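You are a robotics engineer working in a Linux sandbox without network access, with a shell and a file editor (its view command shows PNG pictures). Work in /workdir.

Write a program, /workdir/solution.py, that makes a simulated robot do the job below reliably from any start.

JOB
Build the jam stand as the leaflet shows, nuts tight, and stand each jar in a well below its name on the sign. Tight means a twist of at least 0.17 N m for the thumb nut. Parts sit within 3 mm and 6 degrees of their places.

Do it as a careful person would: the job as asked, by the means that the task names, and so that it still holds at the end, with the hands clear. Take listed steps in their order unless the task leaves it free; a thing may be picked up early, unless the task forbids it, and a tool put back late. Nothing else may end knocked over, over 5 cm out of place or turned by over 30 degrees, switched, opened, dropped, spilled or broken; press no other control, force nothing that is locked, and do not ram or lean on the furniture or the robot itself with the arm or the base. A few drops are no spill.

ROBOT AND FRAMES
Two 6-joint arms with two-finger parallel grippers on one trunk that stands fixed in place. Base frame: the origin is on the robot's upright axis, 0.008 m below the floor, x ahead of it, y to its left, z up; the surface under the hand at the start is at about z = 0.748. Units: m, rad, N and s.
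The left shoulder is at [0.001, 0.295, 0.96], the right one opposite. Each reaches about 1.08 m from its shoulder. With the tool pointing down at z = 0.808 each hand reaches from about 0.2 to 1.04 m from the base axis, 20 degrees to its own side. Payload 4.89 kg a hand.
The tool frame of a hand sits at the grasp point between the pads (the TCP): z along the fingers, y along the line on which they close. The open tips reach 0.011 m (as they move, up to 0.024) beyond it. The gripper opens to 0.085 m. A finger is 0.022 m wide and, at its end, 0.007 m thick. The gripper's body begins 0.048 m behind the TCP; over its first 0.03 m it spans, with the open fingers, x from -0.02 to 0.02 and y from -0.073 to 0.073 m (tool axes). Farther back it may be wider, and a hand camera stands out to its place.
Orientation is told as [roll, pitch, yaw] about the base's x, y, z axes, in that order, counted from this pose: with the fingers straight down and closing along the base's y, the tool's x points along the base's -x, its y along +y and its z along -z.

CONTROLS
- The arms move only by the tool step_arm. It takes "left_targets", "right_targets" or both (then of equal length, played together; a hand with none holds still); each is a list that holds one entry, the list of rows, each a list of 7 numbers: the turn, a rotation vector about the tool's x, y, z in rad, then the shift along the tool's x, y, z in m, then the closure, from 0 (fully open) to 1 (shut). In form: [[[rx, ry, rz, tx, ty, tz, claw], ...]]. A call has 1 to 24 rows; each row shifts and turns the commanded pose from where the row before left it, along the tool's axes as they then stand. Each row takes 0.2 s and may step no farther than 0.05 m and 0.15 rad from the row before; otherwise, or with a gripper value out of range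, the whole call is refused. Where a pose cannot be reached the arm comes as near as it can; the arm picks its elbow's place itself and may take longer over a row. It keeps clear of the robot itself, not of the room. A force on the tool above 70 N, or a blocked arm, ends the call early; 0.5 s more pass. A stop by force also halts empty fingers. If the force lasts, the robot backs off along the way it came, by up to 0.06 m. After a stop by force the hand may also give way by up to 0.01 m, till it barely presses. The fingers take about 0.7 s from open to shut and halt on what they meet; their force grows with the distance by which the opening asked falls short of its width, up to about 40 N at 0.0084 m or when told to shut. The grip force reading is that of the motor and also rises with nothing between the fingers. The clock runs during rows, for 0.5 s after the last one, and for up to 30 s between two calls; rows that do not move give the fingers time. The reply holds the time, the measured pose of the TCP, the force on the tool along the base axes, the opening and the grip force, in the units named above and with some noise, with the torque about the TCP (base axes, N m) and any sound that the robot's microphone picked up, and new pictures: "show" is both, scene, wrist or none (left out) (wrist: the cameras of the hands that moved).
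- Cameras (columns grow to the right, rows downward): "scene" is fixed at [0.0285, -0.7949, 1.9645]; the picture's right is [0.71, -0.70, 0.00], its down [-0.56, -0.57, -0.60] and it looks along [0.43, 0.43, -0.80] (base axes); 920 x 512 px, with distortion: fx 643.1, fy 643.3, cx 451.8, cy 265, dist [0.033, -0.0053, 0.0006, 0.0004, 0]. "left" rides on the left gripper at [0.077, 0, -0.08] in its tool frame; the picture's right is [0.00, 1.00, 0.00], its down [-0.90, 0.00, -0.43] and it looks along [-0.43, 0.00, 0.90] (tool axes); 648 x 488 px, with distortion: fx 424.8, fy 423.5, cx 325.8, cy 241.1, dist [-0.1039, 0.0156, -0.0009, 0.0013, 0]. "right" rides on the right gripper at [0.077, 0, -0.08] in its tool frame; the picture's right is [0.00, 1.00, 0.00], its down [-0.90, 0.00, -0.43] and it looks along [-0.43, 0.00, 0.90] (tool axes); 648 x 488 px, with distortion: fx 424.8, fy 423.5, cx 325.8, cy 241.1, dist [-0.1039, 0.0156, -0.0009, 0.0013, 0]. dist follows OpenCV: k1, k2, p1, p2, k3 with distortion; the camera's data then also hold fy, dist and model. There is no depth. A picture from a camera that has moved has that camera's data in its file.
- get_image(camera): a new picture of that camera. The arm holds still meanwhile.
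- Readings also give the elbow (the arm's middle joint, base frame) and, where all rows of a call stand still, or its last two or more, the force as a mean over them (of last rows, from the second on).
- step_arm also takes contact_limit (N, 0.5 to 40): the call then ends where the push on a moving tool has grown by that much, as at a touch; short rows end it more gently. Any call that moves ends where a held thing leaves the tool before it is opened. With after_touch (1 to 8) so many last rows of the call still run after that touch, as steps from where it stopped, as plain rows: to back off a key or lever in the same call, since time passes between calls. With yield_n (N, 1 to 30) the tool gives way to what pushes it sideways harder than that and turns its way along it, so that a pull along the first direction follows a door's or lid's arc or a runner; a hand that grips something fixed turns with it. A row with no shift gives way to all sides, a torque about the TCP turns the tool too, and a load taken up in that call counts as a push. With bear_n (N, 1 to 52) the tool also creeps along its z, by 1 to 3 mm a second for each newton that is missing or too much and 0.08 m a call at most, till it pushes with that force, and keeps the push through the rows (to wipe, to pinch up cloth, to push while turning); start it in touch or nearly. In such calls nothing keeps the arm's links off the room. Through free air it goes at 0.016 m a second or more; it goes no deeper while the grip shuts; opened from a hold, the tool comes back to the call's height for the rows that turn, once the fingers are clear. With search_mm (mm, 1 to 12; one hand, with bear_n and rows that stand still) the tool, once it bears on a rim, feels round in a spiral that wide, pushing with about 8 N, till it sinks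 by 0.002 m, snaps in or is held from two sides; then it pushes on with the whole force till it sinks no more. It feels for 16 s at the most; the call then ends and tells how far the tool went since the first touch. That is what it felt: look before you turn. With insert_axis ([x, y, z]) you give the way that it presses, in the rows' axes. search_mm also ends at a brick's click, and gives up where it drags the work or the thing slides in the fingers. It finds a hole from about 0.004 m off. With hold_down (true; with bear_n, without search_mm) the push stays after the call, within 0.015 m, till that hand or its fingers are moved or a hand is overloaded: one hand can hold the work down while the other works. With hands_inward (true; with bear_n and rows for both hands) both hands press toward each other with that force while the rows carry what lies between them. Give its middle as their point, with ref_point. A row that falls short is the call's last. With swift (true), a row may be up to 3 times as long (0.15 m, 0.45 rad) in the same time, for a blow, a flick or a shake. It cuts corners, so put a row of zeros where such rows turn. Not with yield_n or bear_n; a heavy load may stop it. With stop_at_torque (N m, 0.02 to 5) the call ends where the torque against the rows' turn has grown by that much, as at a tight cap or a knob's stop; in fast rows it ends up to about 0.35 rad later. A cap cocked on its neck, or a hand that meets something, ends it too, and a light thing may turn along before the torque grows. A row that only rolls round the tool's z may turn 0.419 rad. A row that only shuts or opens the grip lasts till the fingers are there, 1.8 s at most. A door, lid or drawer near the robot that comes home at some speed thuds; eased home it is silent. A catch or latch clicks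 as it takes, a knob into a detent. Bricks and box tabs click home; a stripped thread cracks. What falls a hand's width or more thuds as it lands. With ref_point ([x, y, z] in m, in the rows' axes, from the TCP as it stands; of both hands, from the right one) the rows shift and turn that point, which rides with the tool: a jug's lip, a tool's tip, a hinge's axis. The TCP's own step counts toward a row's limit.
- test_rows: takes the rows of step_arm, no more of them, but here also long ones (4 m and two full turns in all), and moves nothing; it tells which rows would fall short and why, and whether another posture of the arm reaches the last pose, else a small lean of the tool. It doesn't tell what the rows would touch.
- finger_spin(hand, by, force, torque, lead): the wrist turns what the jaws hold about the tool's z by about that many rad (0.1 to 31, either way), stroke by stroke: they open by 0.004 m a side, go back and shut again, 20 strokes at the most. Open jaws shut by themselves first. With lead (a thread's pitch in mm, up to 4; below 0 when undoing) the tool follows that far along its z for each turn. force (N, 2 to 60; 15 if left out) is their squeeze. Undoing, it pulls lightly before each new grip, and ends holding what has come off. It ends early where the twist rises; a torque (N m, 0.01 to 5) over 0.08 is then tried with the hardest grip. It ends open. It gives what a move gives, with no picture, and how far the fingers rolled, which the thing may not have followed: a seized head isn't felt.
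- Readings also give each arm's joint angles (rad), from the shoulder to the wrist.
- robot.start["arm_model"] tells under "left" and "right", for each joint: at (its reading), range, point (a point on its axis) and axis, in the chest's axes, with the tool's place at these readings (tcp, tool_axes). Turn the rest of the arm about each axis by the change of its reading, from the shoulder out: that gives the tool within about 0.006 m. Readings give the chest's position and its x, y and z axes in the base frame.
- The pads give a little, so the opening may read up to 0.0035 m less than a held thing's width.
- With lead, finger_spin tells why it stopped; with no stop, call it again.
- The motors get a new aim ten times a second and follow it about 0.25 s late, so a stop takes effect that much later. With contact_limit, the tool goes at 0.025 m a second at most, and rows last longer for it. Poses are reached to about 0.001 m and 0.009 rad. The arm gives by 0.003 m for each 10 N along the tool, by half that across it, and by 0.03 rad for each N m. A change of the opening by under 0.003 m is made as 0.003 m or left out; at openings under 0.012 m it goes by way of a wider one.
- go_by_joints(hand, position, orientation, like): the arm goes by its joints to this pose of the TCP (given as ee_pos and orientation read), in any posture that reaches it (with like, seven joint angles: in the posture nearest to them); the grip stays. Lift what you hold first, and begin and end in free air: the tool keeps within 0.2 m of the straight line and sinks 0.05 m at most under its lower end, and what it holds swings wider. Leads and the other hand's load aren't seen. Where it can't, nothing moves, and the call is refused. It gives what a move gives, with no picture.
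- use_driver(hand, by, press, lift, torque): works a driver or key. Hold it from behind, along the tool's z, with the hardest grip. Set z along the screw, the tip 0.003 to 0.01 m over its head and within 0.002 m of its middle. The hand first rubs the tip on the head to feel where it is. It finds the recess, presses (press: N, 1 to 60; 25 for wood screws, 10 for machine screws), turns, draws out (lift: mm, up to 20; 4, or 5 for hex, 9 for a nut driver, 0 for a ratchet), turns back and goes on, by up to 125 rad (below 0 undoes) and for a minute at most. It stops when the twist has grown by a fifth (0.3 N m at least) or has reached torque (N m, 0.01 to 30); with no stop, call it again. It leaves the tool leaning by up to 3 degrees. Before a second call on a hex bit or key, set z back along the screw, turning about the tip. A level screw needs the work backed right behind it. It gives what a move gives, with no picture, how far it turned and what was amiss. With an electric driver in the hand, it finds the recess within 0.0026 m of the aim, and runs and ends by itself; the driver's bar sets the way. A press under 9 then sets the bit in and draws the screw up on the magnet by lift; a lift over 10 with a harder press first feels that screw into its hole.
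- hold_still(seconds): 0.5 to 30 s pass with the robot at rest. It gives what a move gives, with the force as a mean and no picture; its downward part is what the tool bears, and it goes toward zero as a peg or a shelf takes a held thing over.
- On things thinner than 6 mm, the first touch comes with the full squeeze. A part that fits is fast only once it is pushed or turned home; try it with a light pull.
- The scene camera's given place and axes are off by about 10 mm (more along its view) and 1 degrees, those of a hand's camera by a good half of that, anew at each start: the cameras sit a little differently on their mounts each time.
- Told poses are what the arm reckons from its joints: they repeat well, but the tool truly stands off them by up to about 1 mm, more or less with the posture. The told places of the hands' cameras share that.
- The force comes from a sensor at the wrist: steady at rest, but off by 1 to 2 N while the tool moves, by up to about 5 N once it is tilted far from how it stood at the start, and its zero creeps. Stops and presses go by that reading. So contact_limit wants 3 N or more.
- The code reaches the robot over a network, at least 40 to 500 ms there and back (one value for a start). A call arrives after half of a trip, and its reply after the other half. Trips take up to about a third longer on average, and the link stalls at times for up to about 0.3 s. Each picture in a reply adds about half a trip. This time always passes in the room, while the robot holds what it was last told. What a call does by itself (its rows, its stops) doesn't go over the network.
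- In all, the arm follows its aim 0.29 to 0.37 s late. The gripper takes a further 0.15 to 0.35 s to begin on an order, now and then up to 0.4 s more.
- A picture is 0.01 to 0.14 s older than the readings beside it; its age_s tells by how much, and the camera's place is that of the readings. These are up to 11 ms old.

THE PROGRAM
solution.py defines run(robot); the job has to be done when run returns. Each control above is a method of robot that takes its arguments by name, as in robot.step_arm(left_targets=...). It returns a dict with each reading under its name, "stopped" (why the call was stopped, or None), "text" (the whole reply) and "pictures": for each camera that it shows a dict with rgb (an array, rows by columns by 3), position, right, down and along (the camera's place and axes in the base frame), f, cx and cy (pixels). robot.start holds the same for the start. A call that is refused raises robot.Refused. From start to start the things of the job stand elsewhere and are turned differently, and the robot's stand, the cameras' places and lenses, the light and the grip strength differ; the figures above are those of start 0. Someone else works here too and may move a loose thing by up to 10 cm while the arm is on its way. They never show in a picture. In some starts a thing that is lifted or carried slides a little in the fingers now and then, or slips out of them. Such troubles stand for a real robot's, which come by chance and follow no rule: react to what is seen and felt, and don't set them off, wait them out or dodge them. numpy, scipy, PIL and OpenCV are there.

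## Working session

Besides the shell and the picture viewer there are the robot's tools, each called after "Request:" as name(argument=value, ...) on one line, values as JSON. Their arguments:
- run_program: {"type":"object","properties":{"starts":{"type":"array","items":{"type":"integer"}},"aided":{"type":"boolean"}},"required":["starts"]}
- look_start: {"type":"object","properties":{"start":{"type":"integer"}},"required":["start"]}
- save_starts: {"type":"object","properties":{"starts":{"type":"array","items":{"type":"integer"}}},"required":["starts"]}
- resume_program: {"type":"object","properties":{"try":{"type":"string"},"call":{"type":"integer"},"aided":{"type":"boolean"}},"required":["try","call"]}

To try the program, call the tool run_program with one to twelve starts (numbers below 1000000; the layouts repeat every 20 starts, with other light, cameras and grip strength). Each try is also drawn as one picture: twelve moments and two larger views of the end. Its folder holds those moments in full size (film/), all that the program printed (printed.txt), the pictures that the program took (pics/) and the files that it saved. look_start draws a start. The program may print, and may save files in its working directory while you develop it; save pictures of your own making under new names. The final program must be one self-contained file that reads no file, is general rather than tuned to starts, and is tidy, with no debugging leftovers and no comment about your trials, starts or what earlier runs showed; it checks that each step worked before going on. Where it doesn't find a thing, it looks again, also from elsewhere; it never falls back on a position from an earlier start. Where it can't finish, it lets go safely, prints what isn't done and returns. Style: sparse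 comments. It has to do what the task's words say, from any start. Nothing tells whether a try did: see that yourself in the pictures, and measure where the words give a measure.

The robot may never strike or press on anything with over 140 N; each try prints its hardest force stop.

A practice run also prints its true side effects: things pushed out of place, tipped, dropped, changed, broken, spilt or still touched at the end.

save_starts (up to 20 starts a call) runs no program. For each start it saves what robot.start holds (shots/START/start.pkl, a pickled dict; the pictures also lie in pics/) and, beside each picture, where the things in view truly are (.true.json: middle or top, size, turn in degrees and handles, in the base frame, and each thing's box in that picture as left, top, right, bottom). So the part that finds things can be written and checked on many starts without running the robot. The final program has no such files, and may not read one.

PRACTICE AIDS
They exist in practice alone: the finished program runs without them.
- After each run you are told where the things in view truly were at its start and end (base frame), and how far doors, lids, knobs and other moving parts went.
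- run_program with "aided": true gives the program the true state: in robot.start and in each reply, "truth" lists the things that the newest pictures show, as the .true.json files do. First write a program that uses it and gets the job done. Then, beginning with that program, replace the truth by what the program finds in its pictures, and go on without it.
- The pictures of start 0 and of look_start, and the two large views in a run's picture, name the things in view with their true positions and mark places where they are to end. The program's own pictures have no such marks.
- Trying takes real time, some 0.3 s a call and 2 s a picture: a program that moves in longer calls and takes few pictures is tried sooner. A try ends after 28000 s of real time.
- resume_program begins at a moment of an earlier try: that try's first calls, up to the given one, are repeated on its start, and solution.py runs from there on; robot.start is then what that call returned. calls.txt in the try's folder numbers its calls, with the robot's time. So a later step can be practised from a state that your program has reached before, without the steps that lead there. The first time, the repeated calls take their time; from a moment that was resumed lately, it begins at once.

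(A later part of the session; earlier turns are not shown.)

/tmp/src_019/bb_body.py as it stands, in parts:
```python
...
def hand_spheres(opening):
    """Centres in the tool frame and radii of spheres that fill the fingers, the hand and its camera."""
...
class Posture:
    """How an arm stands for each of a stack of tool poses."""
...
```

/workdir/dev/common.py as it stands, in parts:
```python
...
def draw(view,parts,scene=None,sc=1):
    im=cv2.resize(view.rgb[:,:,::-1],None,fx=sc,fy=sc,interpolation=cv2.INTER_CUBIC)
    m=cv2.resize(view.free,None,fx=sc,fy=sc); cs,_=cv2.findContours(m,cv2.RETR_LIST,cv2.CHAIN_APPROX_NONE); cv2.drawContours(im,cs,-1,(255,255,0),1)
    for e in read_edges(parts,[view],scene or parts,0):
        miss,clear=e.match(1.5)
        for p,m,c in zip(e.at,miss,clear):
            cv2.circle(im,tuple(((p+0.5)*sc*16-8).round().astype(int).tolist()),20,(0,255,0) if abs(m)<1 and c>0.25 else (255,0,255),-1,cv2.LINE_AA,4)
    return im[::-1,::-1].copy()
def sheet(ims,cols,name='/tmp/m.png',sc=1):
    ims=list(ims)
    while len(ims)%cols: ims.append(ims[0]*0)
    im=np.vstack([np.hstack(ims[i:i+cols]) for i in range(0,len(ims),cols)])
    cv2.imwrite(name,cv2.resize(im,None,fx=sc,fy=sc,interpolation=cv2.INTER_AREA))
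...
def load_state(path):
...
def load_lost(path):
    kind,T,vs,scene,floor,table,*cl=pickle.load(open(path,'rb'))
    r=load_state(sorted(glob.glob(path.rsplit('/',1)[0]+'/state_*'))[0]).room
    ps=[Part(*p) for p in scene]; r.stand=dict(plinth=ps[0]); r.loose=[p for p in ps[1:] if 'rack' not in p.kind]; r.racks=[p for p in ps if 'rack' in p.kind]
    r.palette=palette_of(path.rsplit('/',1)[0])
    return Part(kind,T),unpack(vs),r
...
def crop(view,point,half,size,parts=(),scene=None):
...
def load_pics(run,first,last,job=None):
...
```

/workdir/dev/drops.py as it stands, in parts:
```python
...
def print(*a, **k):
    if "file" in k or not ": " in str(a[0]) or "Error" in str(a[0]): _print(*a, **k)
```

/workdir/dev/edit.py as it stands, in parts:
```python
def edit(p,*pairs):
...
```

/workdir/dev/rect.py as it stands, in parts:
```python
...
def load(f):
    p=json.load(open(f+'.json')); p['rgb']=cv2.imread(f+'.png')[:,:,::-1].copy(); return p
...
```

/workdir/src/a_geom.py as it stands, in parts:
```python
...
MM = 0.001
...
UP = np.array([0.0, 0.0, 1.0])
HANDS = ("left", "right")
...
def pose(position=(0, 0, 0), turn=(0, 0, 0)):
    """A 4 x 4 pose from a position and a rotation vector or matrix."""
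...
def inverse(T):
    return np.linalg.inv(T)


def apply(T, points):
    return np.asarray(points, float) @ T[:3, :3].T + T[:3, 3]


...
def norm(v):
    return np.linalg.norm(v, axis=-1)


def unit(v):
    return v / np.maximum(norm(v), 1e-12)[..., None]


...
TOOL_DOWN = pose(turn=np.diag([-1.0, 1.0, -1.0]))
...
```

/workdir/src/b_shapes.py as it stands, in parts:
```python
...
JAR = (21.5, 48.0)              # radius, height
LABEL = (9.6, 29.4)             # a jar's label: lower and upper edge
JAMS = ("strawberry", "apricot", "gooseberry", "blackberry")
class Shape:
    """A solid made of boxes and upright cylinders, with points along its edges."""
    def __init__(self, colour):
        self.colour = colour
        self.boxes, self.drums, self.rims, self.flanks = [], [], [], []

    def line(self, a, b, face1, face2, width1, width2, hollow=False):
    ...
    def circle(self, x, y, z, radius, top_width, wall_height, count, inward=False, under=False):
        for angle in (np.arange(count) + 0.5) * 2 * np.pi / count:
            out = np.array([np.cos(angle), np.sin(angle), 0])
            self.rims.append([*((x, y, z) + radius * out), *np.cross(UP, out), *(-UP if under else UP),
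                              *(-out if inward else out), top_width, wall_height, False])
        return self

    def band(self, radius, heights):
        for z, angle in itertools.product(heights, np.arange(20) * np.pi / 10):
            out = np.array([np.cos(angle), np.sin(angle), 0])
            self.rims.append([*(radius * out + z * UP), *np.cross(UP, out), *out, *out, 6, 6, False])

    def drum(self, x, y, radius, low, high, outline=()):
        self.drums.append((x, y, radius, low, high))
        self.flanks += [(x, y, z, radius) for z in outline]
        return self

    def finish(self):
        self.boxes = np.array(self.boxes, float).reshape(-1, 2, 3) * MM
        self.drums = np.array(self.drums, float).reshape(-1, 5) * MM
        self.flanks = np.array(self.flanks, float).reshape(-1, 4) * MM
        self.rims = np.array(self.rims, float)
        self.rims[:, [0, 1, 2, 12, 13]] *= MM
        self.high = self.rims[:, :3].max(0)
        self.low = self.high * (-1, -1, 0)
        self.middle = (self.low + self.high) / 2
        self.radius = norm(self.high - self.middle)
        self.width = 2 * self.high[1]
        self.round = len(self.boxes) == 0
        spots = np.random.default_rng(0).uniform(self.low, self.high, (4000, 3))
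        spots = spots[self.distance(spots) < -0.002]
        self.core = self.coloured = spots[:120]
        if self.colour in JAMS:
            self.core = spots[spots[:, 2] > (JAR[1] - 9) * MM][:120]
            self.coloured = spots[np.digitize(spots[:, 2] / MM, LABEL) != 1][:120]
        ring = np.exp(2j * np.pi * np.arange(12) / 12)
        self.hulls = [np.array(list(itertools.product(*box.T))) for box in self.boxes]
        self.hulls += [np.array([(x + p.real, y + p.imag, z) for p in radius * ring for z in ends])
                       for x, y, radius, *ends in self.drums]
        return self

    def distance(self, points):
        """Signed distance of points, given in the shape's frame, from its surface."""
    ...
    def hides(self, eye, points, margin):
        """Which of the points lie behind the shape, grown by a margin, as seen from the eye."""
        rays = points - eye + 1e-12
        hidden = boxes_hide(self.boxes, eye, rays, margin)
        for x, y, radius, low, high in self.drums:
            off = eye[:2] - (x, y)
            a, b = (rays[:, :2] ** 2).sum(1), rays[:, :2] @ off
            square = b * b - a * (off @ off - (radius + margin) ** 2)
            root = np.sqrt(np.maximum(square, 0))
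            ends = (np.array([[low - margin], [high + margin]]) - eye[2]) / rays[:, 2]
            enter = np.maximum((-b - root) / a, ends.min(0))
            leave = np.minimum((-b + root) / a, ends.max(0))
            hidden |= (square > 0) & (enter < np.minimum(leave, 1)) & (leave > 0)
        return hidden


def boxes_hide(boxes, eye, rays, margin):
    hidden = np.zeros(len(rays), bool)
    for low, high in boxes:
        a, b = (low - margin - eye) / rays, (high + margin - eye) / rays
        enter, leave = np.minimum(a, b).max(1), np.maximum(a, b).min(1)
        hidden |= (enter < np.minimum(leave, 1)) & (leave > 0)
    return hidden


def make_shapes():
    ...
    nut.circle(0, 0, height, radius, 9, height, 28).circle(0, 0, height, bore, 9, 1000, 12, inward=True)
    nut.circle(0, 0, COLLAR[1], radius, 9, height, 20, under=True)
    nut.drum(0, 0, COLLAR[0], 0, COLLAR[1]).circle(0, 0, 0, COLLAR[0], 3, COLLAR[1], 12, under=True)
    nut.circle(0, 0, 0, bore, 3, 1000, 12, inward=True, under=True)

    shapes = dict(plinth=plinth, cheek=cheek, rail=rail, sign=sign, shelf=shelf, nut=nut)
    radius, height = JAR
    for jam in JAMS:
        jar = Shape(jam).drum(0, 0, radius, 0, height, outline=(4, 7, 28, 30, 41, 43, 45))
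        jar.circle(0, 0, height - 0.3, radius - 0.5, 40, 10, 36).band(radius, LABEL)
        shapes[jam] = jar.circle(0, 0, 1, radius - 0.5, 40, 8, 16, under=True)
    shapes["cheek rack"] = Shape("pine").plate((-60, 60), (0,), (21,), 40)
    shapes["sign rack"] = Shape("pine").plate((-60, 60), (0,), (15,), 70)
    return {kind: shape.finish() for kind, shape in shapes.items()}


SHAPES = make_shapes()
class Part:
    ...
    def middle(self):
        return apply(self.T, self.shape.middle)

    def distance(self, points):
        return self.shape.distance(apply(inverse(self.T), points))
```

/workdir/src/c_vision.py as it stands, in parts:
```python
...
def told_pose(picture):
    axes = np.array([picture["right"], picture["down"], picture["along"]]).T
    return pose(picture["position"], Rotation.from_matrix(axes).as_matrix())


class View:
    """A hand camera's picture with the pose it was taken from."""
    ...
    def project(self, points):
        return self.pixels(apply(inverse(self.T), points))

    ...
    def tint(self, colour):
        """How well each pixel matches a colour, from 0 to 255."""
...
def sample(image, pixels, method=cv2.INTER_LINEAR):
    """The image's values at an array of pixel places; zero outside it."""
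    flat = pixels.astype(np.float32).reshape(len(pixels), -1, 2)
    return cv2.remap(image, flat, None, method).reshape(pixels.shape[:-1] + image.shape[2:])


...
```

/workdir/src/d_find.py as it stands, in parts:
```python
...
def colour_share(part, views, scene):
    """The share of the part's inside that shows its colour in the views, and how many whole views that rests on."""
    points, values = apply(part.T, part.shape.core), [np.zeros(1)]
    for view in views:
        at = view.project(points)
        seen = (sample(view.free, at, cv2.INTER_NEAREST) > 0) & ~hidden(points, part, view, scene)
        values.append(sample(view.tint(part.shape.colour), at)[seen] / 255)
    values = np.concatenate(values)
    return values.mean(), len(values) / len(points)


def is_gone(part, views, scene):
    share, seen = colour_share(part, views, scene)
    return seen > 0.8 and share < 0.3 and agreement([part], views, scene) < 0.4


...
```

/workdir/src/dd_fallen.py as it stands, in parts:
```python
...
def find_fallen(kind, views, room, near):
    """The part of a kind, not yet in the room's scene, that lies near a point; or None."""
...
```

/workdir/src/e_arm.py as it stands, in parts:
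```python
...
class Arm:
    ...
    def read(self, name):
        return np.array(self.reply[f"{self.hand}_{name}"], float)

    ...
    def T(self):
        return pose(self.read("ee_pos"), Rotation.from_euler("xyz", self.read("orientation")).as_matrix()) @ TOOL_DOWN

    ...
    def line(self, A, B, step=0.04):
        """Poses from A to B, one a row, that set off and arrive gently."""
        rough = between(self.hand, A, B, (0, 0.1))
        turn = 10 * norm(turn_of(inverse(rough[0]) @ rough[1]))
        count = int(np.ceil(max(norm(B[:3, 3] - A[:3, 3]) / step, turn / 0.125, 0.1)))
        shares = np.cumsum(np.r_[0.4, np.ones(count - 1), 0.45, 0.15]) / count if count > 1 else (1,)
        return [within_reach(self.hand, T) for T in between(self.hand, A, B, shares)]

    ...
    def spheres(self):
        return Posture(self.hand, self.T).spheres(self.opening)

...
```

View /tmp/m.png

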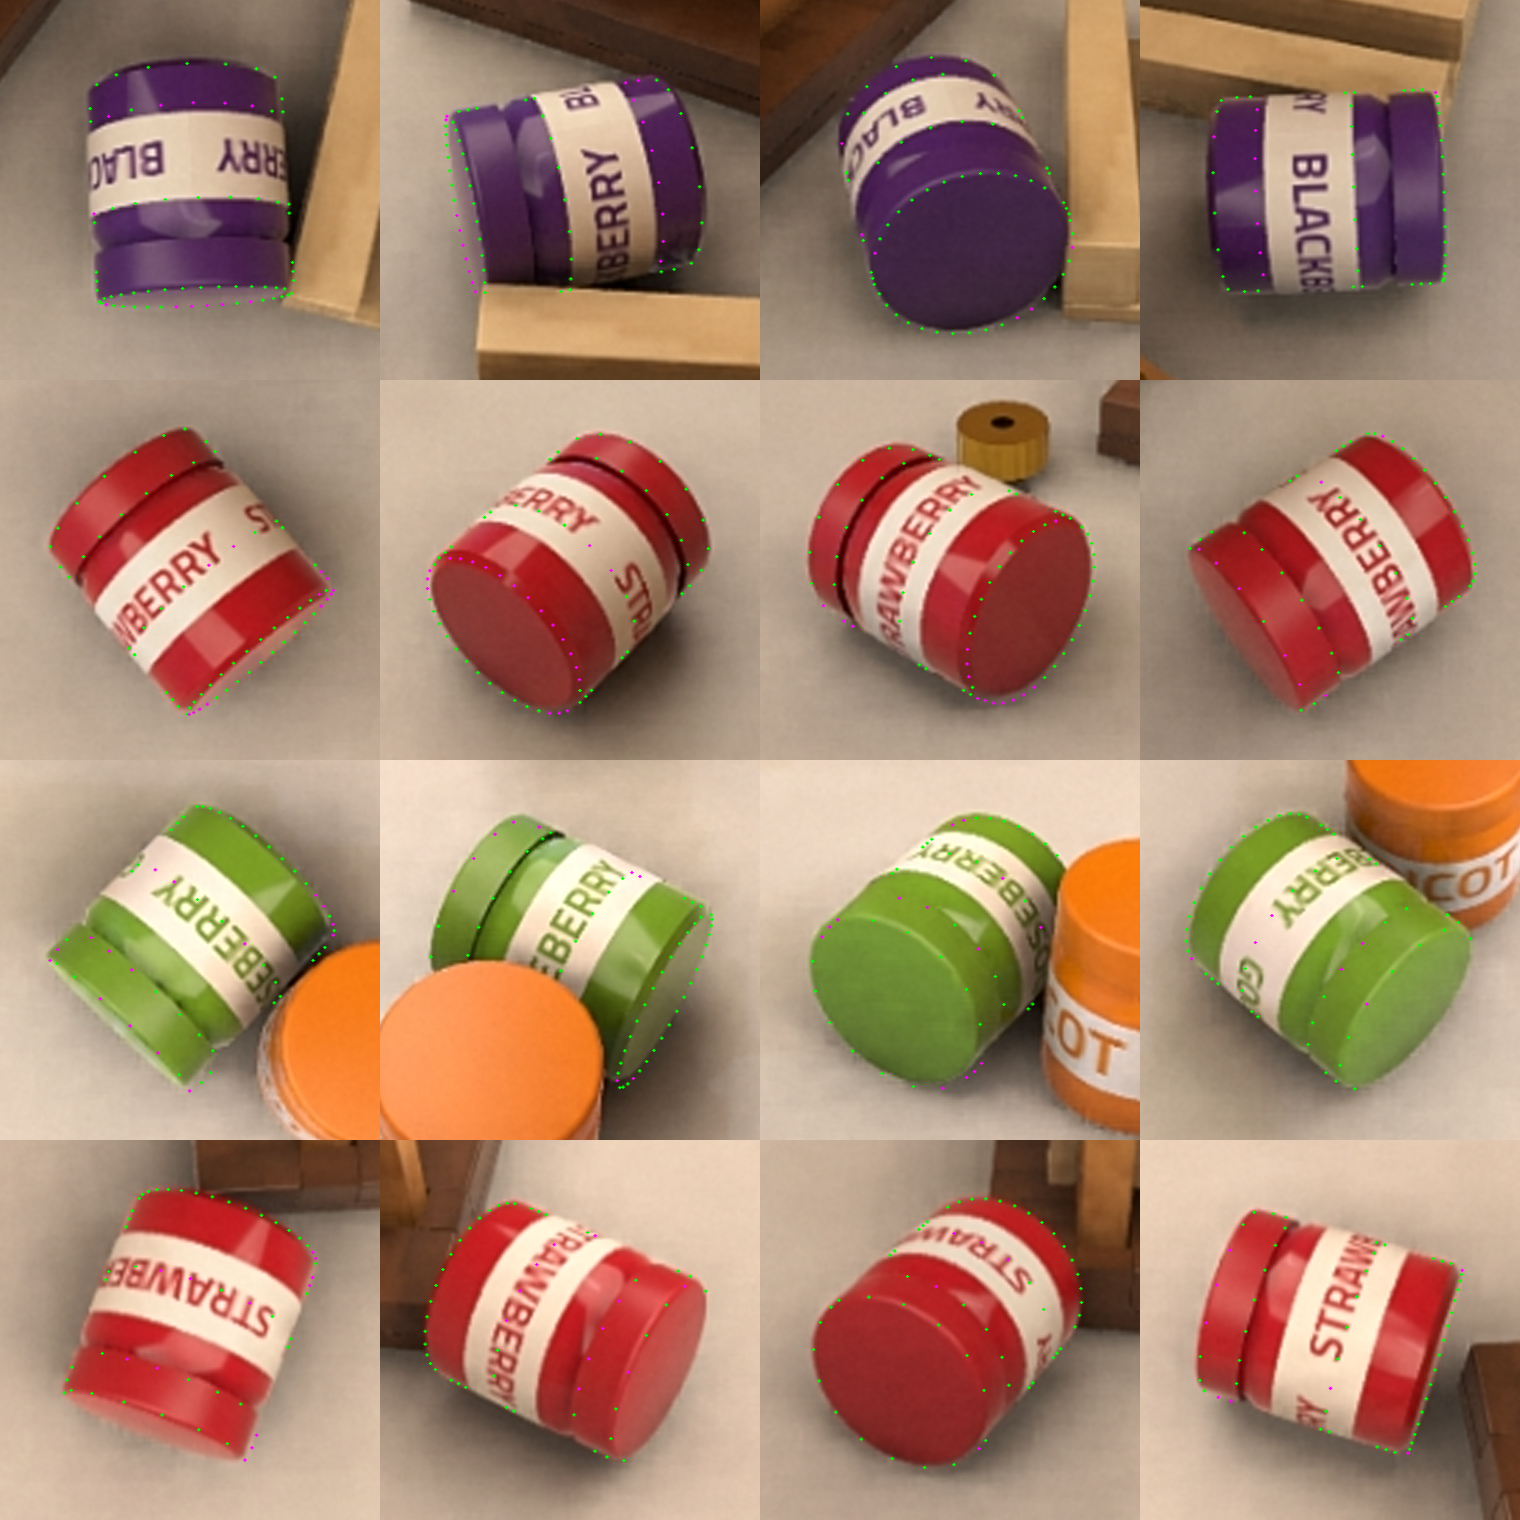

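```bash
cd /workdir && cat > /tmp/j2.py <<'E'
exec(open('/workdir/dev/common.py').read())
ims=[]
for f in sys.argv[1:]:
    part,views,r=load_lost(f)
    p=find_fallen(part.kind,views,r,part.T[:3,3])
    print(f,p and (p.middle,p.T[:3,2], p.T[2,3]-r.floor))
    for v in views[1:]:
        eye=apply(inverse(p.T),v.eye); a0=np.arctan2(eye[1],eye[0])
        z=np.arange(52,-4,-0.1); a=a0+np.linspace(-0.5,0.5,90)
        pts=np.stack(np.broadcast_arrays(21.5*np.cos(a)[None],21.5*np.sin(a)[None],z[:,None]),-1)*MM
        im=sample(v.rgb,v.project(apply(p.T,pts)),cv2.INTER_CUBIC)[:,:,::-1].copy()
        for k in range(0,50,2): cv2.line(im,(0,520-10*k),(14 if k%10==0 else 6,520-10*k),(255,255,0))
        # silhouette
        rr=np.linspace(17,25,80); a=a0+np.arccos(0.021/norm(eye[:2]))
        pts=np.stack(np.broadcast_arrays(rr*np.cos(a),rr*np.sin(a),z[:,None]),-1)*MM
        s=sample(v.rgb,v.project(apply(p.T,pts)),cv2.INTER_CUBIC)[:,:,::-1].copy(); s[::8,45]=255;s[::8,35]=0
        ims.append(np.hstack([im,s]))
sheet(ims,9)
E
python /tmp/j2.py runs/021_start41/close_805.pkl runs/021_start41/close_995.pkl runs/021_start53/close_850.pkl runs/021_start53/close_942.pkl runs/021_start58/close_750.pkl runs/021_start41/close_654.pkl
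```

```text
runs/021_start41/close_805.pkl (array([ 0.67, -0.51,  0.76]), array([-0., -0.,  1.]), np.float64(-0.00035802073543123036))
runs/021_start41/close_995.pkl (array([ 0.65, -0.3 ,  0.76]), array([0., 0., 1.]), np.float64(-0.0001648229656688871))
runs/021_start53/close_850.pkl (array([ 0.54, -0.15,  0.76]), array([-0., -0.,  1.]), np.float64(-0.00011429711383870167))
runs/021_start53/close_942.pkl (array([ 0.53, -0.12,  0.76]), array([-0., -0.,  1.]), np.float64(4.6523083969685075e-06))
runs/021_start58/close_750.pkl (array([ 0.62, -0.11,  0.76]), array([ 0.9 ,  0.43, -0.  ]), np.float64(0.021944265177334943))
runs/021_start41/close_654.pkl (array([ 0.74, -0.39,  0.76]), array([-0.92, -0.39,  0.  ]), np.float64(0.021706380348974652))
```

View /tmp/m.png

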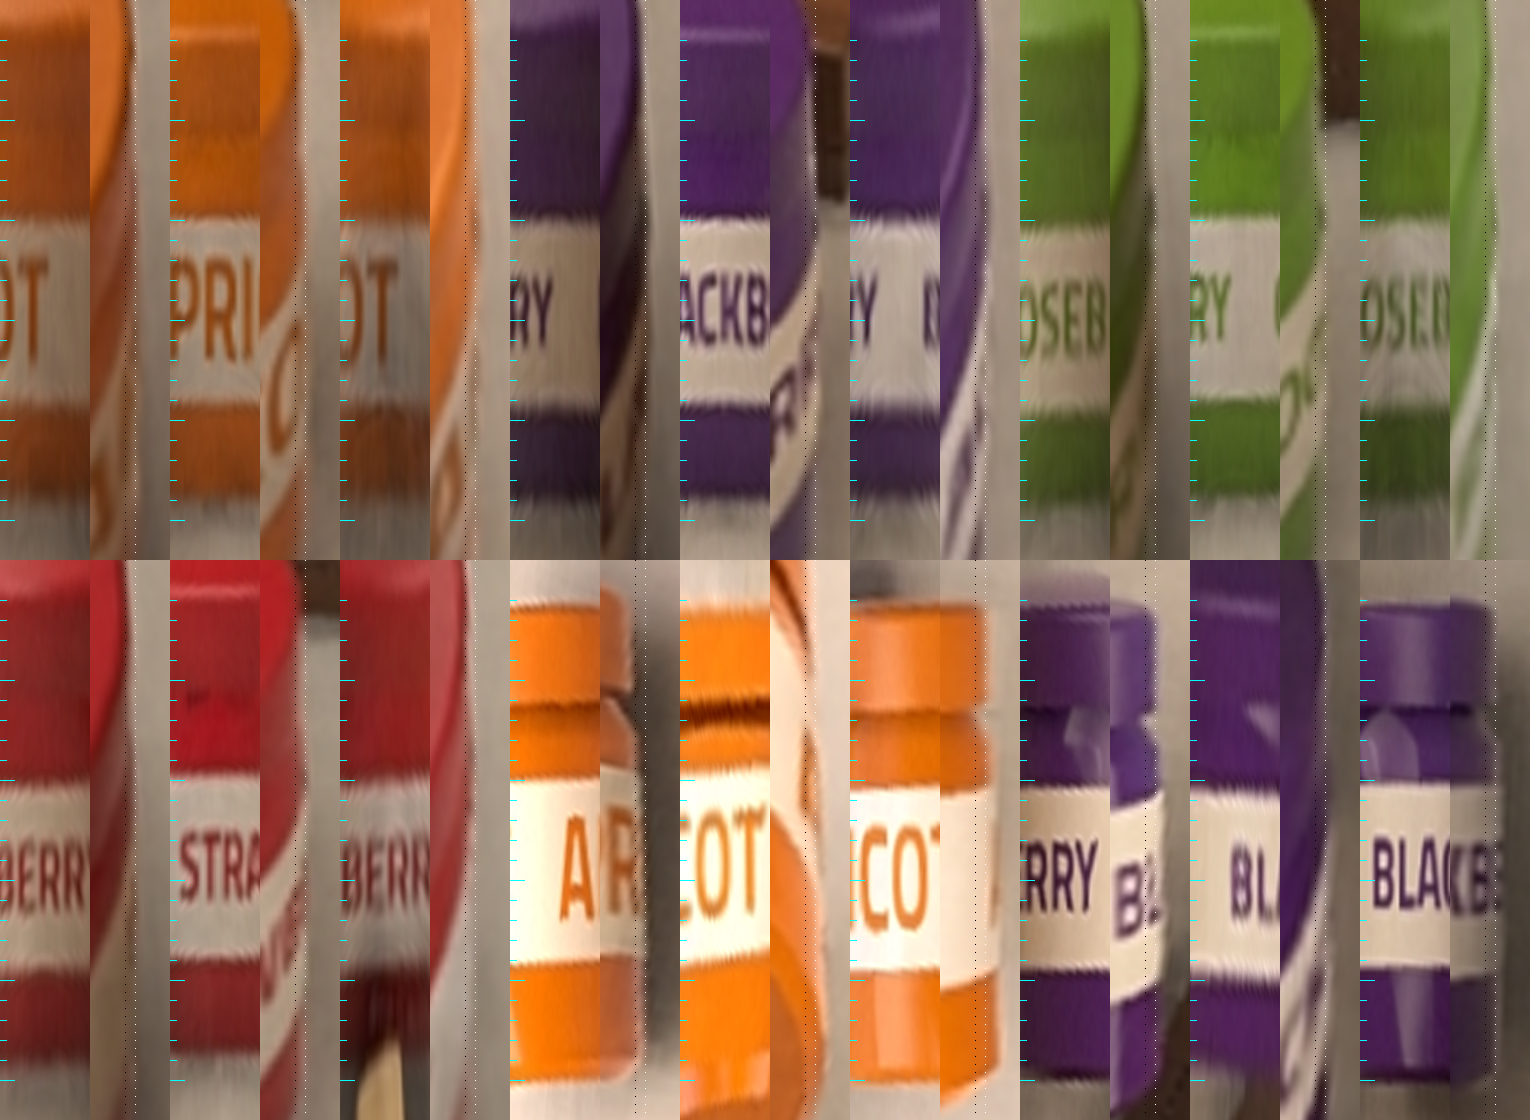

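```bash
cd /workdir && python - <<'E'
from dev.edit import edit
edit('src/b_shapes.py',
('LABEL = (9.6, 29.4) ','LABEL = (11.7, 30.0)'),
('''        self.boxes, self.drums, self.rims, self.flanks = [], [], [], []
''','''        self.boxes, self.drums, self.labels, self.rims, self.flanks = [], [], [], [], []
'''),
(('    def band(self','    def drum('),'''    def label(self, radius, heights):
        self.labels.append(np.array([0, 0, radius, *heights]) * MM)
        for z, angle in itertools.product(heights, np.arange(24) * np.pi / 12):
            out = np.array([np.cos(angle), np.sin(angle), 0])
            self.rims.append([*(radius * out + z * UP), *np.cross(UP, out), *out, *out, 6, 6, False])

'''),
('''        if self.colour in JAMS:
            self.core''','''        if self.labels:
            self.core'''),
(('''        hidden = boxes_hide(self.boxes''','def boxes_hide'),'''        return boxes_hide(self.boxes, eye, rays, margin) | drums_hide(self.drums, eye, rays, margin)


def drums_hide(drums, eye, rays, margin):
    hidden = np.zeros(len(rays), bool)
    for x, y, radius, low, high in drums:
        off = eye[:2] - (x, y)
        a, b = (rays[:, :2] ** 2).sum(1), rays[:, :2] @ off
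        square = b * b - a * (off @ off - (radius + margin) ** 2)
        root = np.sqrt(np.maximum(square, 0))
        ends = (np.array([[low - margin], [high + margin]]) - eye[2]) / rays[:, 2]
        enter = np.maximum((-b - root) / a, ends.min(0))
        leave = np.minimum((-b + root) / a, ends.max(0))
        hidden |= (square > 0) & (enter < np.minimum(leave, 1)) & (leave > 0)
    return hidden


'''),
(('''        jar = Shape(jam)''','''    shapes["cheek rack"]'''),'''        jar = Shape(jam).drum(0, 0, radius, 0, height, outline=(4, 7, 10, 31, 33, 40, 43, 46))
        jar.circle(0, 0, height - 0.3, radius - 0.5, 40, 10, 36).label(radius, LABEL)
        shapes[jam] = jar.circle(0, 0, 0.8, radius - 0.7, 0.1, 8, 28, under=True)
'''))
edit('src/d_find.py',
('''    points, values = apply(part.T, part.shape.core), [np.zeros(1)]
    for view in views:
        at = view.project(points)
        seen = (sample(view.free, at, cv2.INTER_NEAREST) > 0) & ~hidden(points, part, view, scene)
        values.append(sample(view.tint(part.shape.colour), at)[seen] / 255)
''','''    shape, points, values = part.shape, apply(part.T, part.shape.coloured), [np.zeros(1)]
    for view in views:
        at, eye = view.project(points), apply(inverse(part.T), view.eye)
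        seen = (sample(view.free, at, cv2.INTER_NEAREST) > 0) & ~hidden(points, part, view, scene)
        seen &= ~drums_hide(shape.labels, eye, shape.coloured - eye, 0)
        values.append(sample(view.tint(shape.colour), at)[seen] / 255)
'''),
('seen > 0.8 and share','seen > 0.6 and share'))
E
python - <<'E'
exec(open('/workdir/dev/common.py').read())
s=SHAPES['apricot']; print(s.high, s.width, (s.coloured[:,2]>0.03).mean())
E
grep -n -A14 "found 750" runs/021_start58/log.txt | cut -c1-220; awk '$1>=750 && $1<=760' runs/021_start58/trace.txt | cut -c1-420
```

```text
[0.02 0.02 0.05] 0.043000000000000003 0.6333333333333333
348:  found 750 apricot [0.622, -0.108, 0.757] [-0.14  0.99 -0.  ] 0.76
349--- upper apricot jar 750 call 750 cpu 106
350-== apricot right cost 14.1 tilt -48 [-8.15  0.   36.87]  t 1712.8
351-pick apricot right evidence 0.82 [ 1.11 -0.34 -0.09]
352-!! upper apricot jar the apricot or something beside it was in the fingers' way
353-  found 773 apricot [0.622, -0.108, 0.757] [-1.    0.07 -0.  ] 0.75
354--- upper apricot jar 773 call 773 cpu 114
355-== apricot right cost 11.8 tilt -48 [-8.15  0.   36.87]  t 1769.3
356-pick apricot right evidence 0.87 [ 0.71 -0.2  -0.09]
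357-!! upper apricot jar the apricot or something beside it was in the fingers' way
358-  found 796 apricot [0.622, -0.109, 0.757] [ 0.18 -0.98 -0.  ] 0.85
359--- upper apricot jar 796 call 796 cpu 123
360-== apricot right cost 11.4 tilt -48 [-8.15  0.   36.87]  t 1826.3
361-pick apricot right evidence 0.87 [ 0.7   0.1  -0.02]
362-!! upper apricot jar the apricot or something beside it was in the fingers' way
751 step_arm right 1719.9 {'right_targets': 2} [0.6184, -0.0516, 0.9114] [0.0, -0.169, -1.22] [-0.2, 0.1, -0.2] [0.0, -0.05, 0.02] 0.0511 
752 step_arm right 1724.7 {'right_targets': 21} [0.637, -0.1118, 0.8341] [0.152, 0.728, 0.536] [1.6, -0.3, -0.1] [0.02, 0.16, -0.11] 0.0511 
754 step_arm right 1726.6 {'right_targets': 5} [0.6373, -0.1086, 0.8137] [0.159, 0.728, 0.569] [1.1, -0.8, -0.3] [0.09, 0.13, -0.14] 0.0511 
755 step_arm right 1729.5 {'right_targets': 16, 'contact_limit': 6} [0.6353, -0.1053, 0.7801] [0.157, 0.726, 0.569] [1.3, -0.9, -0.5] [0.06, 0.17, -0.16] 0.0511 stopped in row 11 (right hand): the force on the tool changed by as much as was asked; the commanded pose now lies on the row's line, as far along as the tool got
756 step_arm right 1732.3 {'right_targets': 11} [0.6356, -0.1058, 0.8502] [0.159, 0.728, 0.569] [1.2, -0.8, -1.0] [0.05, 0.21, -0.17] 0.0511 
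757 step_arm right 1735.4 {'right_targets': 12} [0.6128, -0.1122, 1.1017] [0.004, 0.311, 0.351] [0.5, -0.2, -1.1] [0.02, 0.09, -0.04] 0.0511 
758 step_arm right 1737.0 {'right_targets': 2} [0.6128, -0.1122, 1.1017] [0.004, 0.311, 0.351] [0.6, -0.4, -0.7] [0.06, 0.1, -0.05] 0.0851 
760 step_arm right 1741.3 {'right_targets': 17} [0.6542, -0.2836, 1.051] [0.002, -0.218, 1.742] [0.6, -0.2, -0.5] [0.08, 0.09, 0.01] 0.0851 
```

```bash
cd /workdir && grep "stopped in row" runs/021_start58/trace.txt | awk '$1>=726 && $1<=830' | cut -c1-200; cat > /tmp/j3.py <<'E'
exec(open('/workdir/dev/common.py').read())
job=load_state('runs/021_start58/state_upper_apricot_jar_750.pkl'); r=job.room
T=pose([0.6353, -0.1053, 0.7801],Rotation.from_euler('xyz',[0.157, 0.726, 0.569]).as_matrix())@TOOL_DOWN
c,rad=Posture('right',T).spheres(0.0511)
for p in r.scene:
    g=p.distance(c)-rad; i=g.argmin()
    if g[i]<0.04: print(p.kind,p.middle.round(3).tolist(),round(g[i],4),apply(inverse(T),c[i])/MM,rad[i])
print(r.floor,(c[:,2]-rad).min(), (r.clutter.query(c)[0]-rad).min())
job,views=load_pics('runs/021_start58',720,775,job); print(len(views))
sheet([draw(v,r.scene) for v in views[-12:]],4,sc=0.6)
E
python /tmp/j3.py; ls runs/021_start58/pics | tail -3
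```

```text
755 step_arm right 1729.5 {'right_targets': 16, 'contact_limit': 6} [0.6353, -0.1053, 0.7801] [0.157, 0.726, 0.569] [1.3, -0.9, -0.5] [0.06, 0.17, -0.16] 0.0511 stopped in row 11 (right hand): the for
778 step_arm right 1786.0 {'right_targets': 16, 'contact_limit': 6} [0.6318, -0.0984, 0.7788] [-0.248, 0.718, 0.311] [1.3, -0.4, -0.2] [0.01, 0.14, -0.14] 0.0511 stopped in row 12 (right hand): the fo
801 step_arm right 1842.6 {'right_targets': 16, 'contact_limit': 6} [0.6329, -0.0996, 0.779] [-0.246, 0.715, 0.304] [1.4, -0.9, -0.6] [0.05, 0.15, -0.17] 0.0511 stopped in row 12 (right hand): the for
824 step_arm right 1899.5 {'right_targets': 16, 'contact_limit': 6} [0.6362, -0.1045, 0.7801] [0.166, 0.724, 0.583] [1.3, -0.5, 0.0] [0.08, 0.12, -0.13] 0.0511 stopped in row 12 (right hand): the forc
cheek [0.804, -0.051, 0.811] 0.0289 [   0.    0. -120.] 0.042
rail [0.74, 0.085, 0.779] 0.0381 [   0.    0. -120.] 0.042
shelf [0.761, 0.083, 0.8] 0.0216 [   0.    0. -120.] 0.042
nut [0.75, -0.047, 0.82] 0.0136 [   0.    0. -120.] 0.042
shelf [0.837, 0.077, 0.851] 0.0305 [   0.    0. -152.] 0.042
nut [0.826, -0.053, 0.87] 0.0306 [   0.    0. -184.] 0.042
sign [0.891, 0.072, 0.894] 0.0393 [   0.    0. -280.] 0.042
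blackberry [0.83, -0.004, 0.873] 0.029 [   0.    0. -216.] 0.042
apricot [0.622, -0.108, 0.757] 0.0039 [-7.8  29.05 17.37] 0.0038
0.7350490653281113 0.7548919166261191 0.24262979259211773
12
996_right.png
997_left.json
997_left.png
```

View /tmp/m.png

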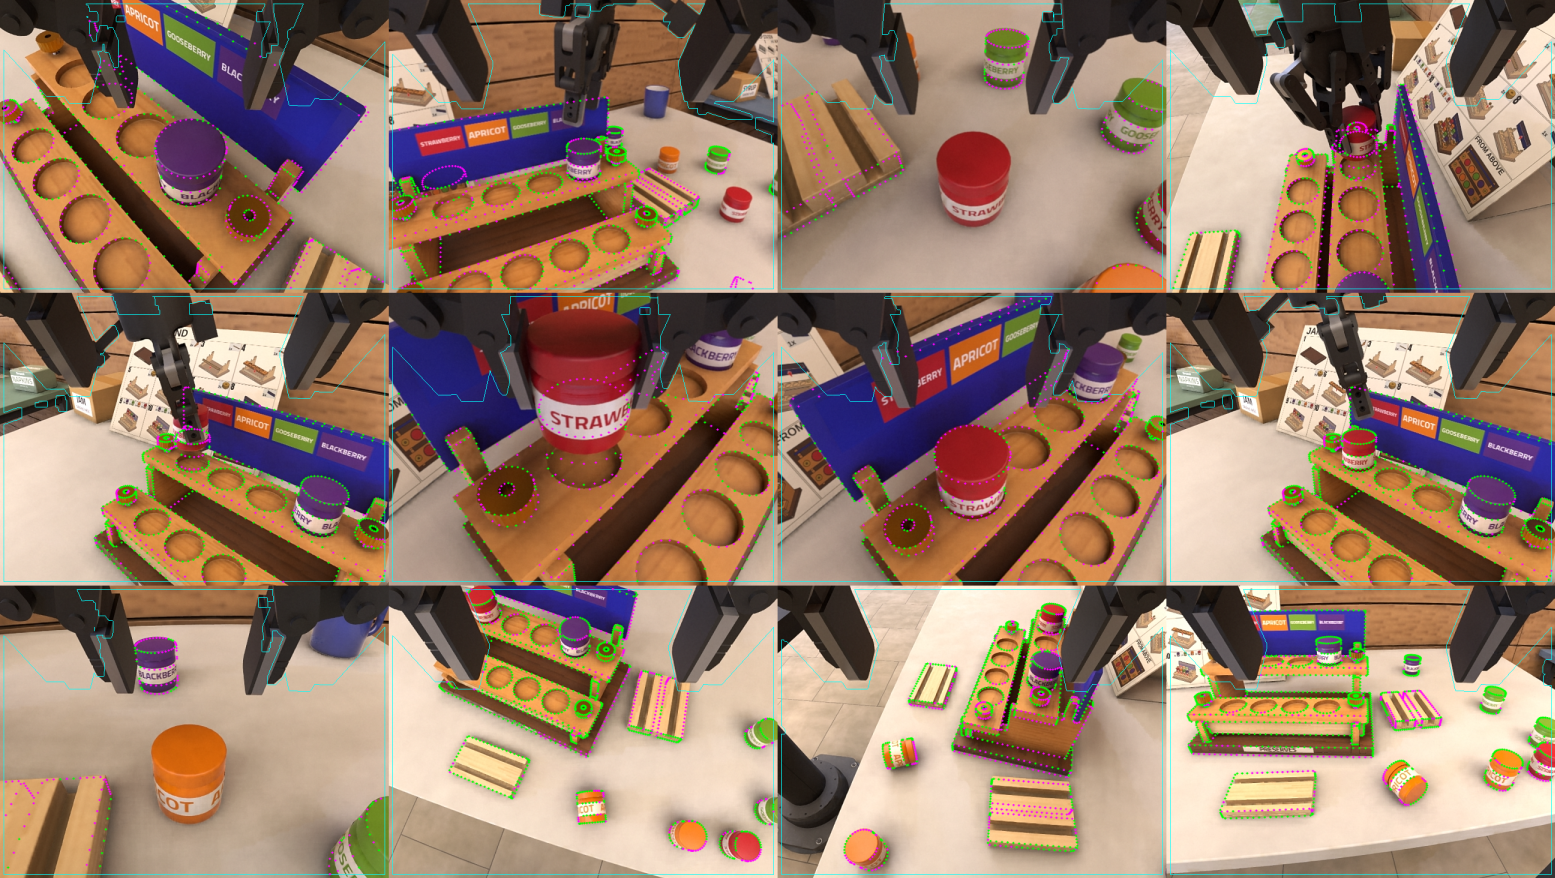

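```bash
cd /workdir && ls runs/021_start58 | grep -v "^v\|state\|close\|lost" | head; ls runs/021_start58/film | head -20; ls shots | head -30; cat > /tmp/j4.py <<'E'
exec(open('/workdir/dev/common.py').read())
job=load_state('runs/021_start58/state_upper_apricot_jar_750.pkl'); r=job.room
for pos,o in (([0.6353, -0.1053, 0.7801],[0.157, 0.726, 0.569]),([0.6318, -0.0984, 0.7788],[-0.248, 0.718, 0.311])):
  T=pose(pos,Rotation.from_euler('xyz',o).as_matrix())@TOOL_DOWN
  for n,p in r.stand.items():
    q=apply(inverse(T)@p.T,p.shape.rims[:,:3])/MM; d=norm(q[:,:2]); i=d.argmin()
    if d[i]<90: print(n,q[i],d[i].round())
E
python /tmp/j4.py
```

```text
calls.txt
film
film.png
log.txt
palette.pkl
pics
printed.txt
solution.py
trace.txt
00_0s.png
01_50s.png
02_129s.png
03_204s.png
04_320s.png
05_499s.png
06_860s.png
07_1093s.png
08_1389s.png
09_1720s.png
10_2121s.png
11_2565s.png
0
1
10
11
12
13
14
15
16
17
18
19
2
3
4
5
6
7
8
9
plinth [-73.47  -1.61 -32.37] 73.0
right cheek [-64.75  14.41 -73.58] 66.0
rail [-67.72   5.74 -76.38] 68.0
lower shelf [-52.96   4.25 -83.95] 53.0
lower right nut [ -55.11    3.58 -113.97] 55.0
upper shelf [ -64.94  -28.76 -167.74] 71.0
upper right nut [ -68.2   -21.47 -197.41] 71.0
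sign [ -71.04  -39.57 -281.61] 81.0
upper blackberry jar [ -70.45   12.2  -219.83] 71.0
plinth [-73.17  -2.79 -32.69] 73.0
right cheek [-61.43   4.75 -76.21] 62.0
rail [-67.07  -6.99 -77.07] 67.0
lower shelf [-53.04 -12.97 -83.74] 55.0
lower right nut [ -55.59  -12.09 -114.58] 57.0
upper shelf [ -84.28  -28.66 -176.52] 89.0
upper blackberry jar [ -71.17  -19.25 -221.34] 74.0
```

```bash
cd /workdir && cat > /tmp/j5.py <<'E'
exec(open('/workdir/dev/common.py').read())
ims=[]
for s in (0,1,2,3,4,5,6,7):
    st=pickle.load(open(f'shots/{s}/start.pkl','rb')); pic=st['pictures']['scene']
    v=View.__new__(View); v.rgb=np.asarray(pic['rgb']); v.focal=np.array([pic['f'],pic.get('fy',pic['f'])]); v.centre=np.array([pic['cx'],pic['cy']]); v.dist=np.array(pic['dist']); v.T=told_pose(pic)
    h='right'
    T=pose(st[h+'_ee_pos'],Rotation.from_euler('xyz',st[h+'_orientation']).as_matrix())@TOOL_DOWN
    ims.append(crop(v,apply(T,(0,0,-0.1)),0.18,380)[::-1,::-1])
sheet(ims,4)
E
python /tmp/j5.py; python -c "
import cv2;print(cv2.imread('/workdir/runs/021_start58/film/09_1720s.png').shape)"
```

```text
(400, 640, 3)
```

View /workdir/runs/021_start58/film/09_1720s.png

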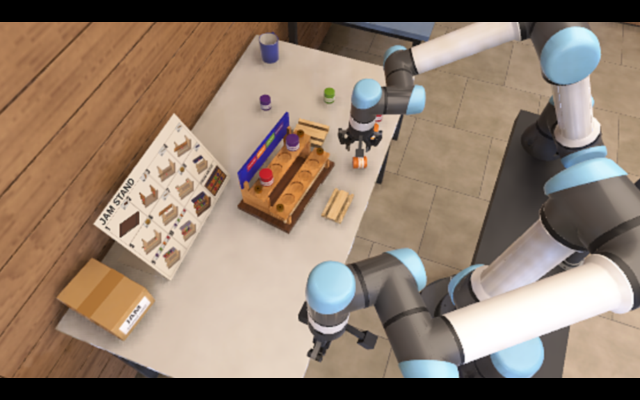

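```bash
cd /workdir && ls runs/020_*/v*handover* | head; cp /tmp/m.png /tmp/m2.png
```

```text
runs/020_start49/v0316_handover.jpg
```

View /tmp/m2.png

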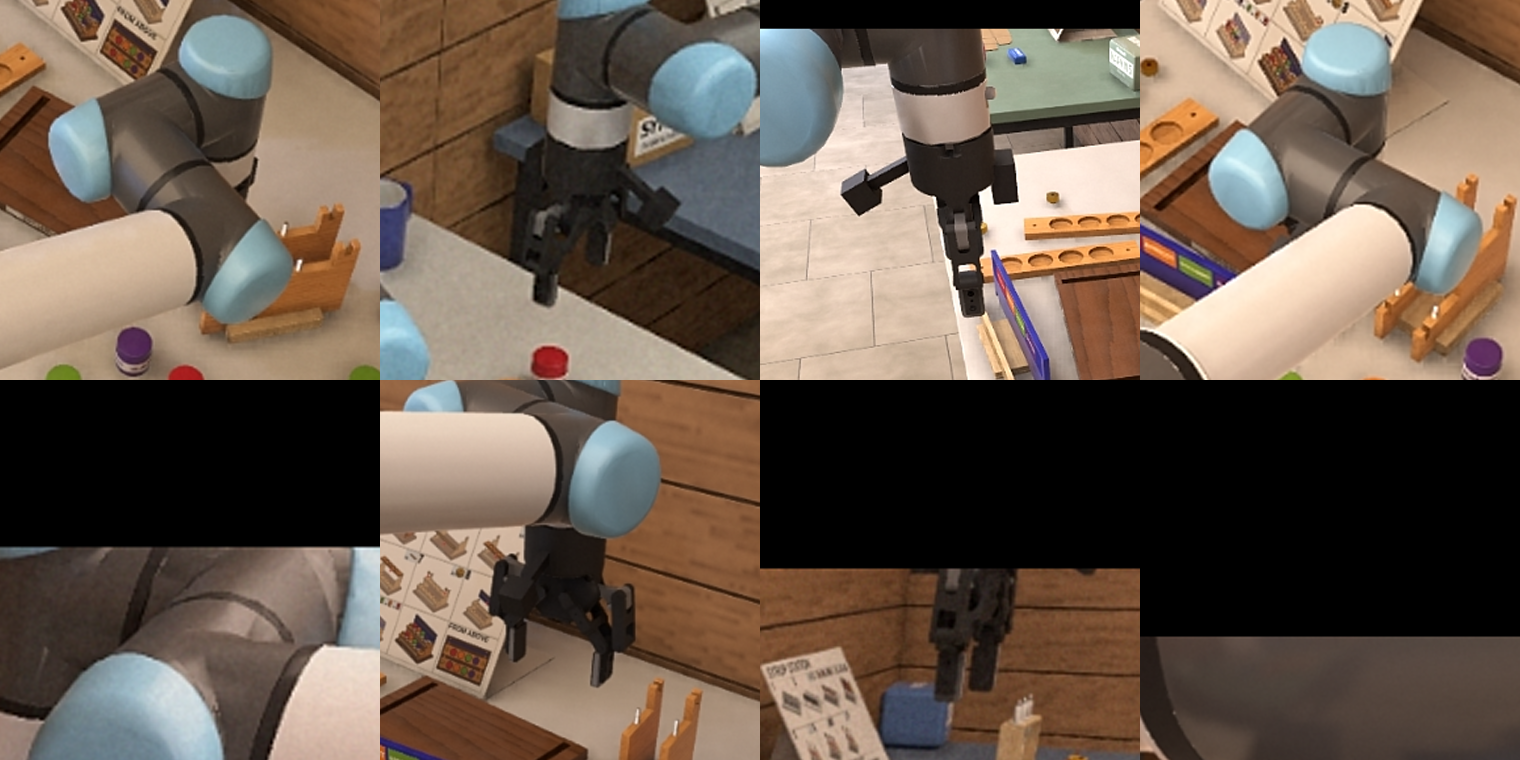

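```bash
cd /workdir && cat > /tmp/j5.py <<'E'
exec(open('/workdir/dev/common.py').read())
ims=[]
for s in range(20):
  for h in HANDS:
    st=pickle.load(open(f'shots/{s}/start.pkl','rb')); pic=st['pictures']['scene']
    v=View.__new__(View); v.rgb=np.asarray(pic['rgb']); v.focal=np.array([pic['f'],pic.get('fy',pic['f'])]); v.centre=np.array([pic['cx'],pic['cy']]); v.dist=np.array(pic['dist']); v.T=told_pose(pic)
    T=pose(st[h+'_ee_pos'],Rotation.from_euler('xyz',st[h+'_orientation']).as_matrix())@TOOL_DOWN
    c=v.project(apply(T,(0,0,-0.09))); e=apply(inverse(T),v.eye)
    if not (40<c[0]<v.rgb.shape[1]-40 and 40<c[1]<v.rgb.shape[0]-40) or unit(e)[0]>0.25: continue
    hh=0.14*v.focal[0]/norm(e); sc=250/hh
    M=np.array([[sc,0,250-sc*c[0]],[0,sc,250-sc*c[1]]])
    im=cv2.warpAffine((255*(v.rgb[:,:,::-1]/255.)**0.6).astype('u1'),M,(500,500),flags=cv2.INTER_CUBIC)
    sp=hand_spheres(0.085)
    for q in sp[sp[:,3]>0.009].tolist()+[[0,0.0425,0.011,0.002],[0,-0.0425,0.011,0.002]]:
        p=M@[*v.project(apply(T,q[:3])),1]; cv2.circle(im,p.round().astype(int),int(q[3]*sc*v.focal[0]/norm(v.eye-apply(T,q[:3]))),(0,255,0))
    print(s,h,e); ims.append(im)
sheet(ims[:9],3)
E
python /tmp/j5.py
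```

```text
2 right [-0.02 -0.61 -0.39]
4 left [ 0.18  0.67 -0.51]
8 left [-0.01  0.63 -0.51]
8 right [ 0.01  1.12 -0.44]
9 left [ 0.13 -0.99 -0.87]
9 right [ 0.11 -0.57 -0.91]
11 right [ 0.31  0.96 -0.88]
14 right [ 0.37  1.45 -0.63]
16 left [ 0.16 -0.25 -0.87]
```

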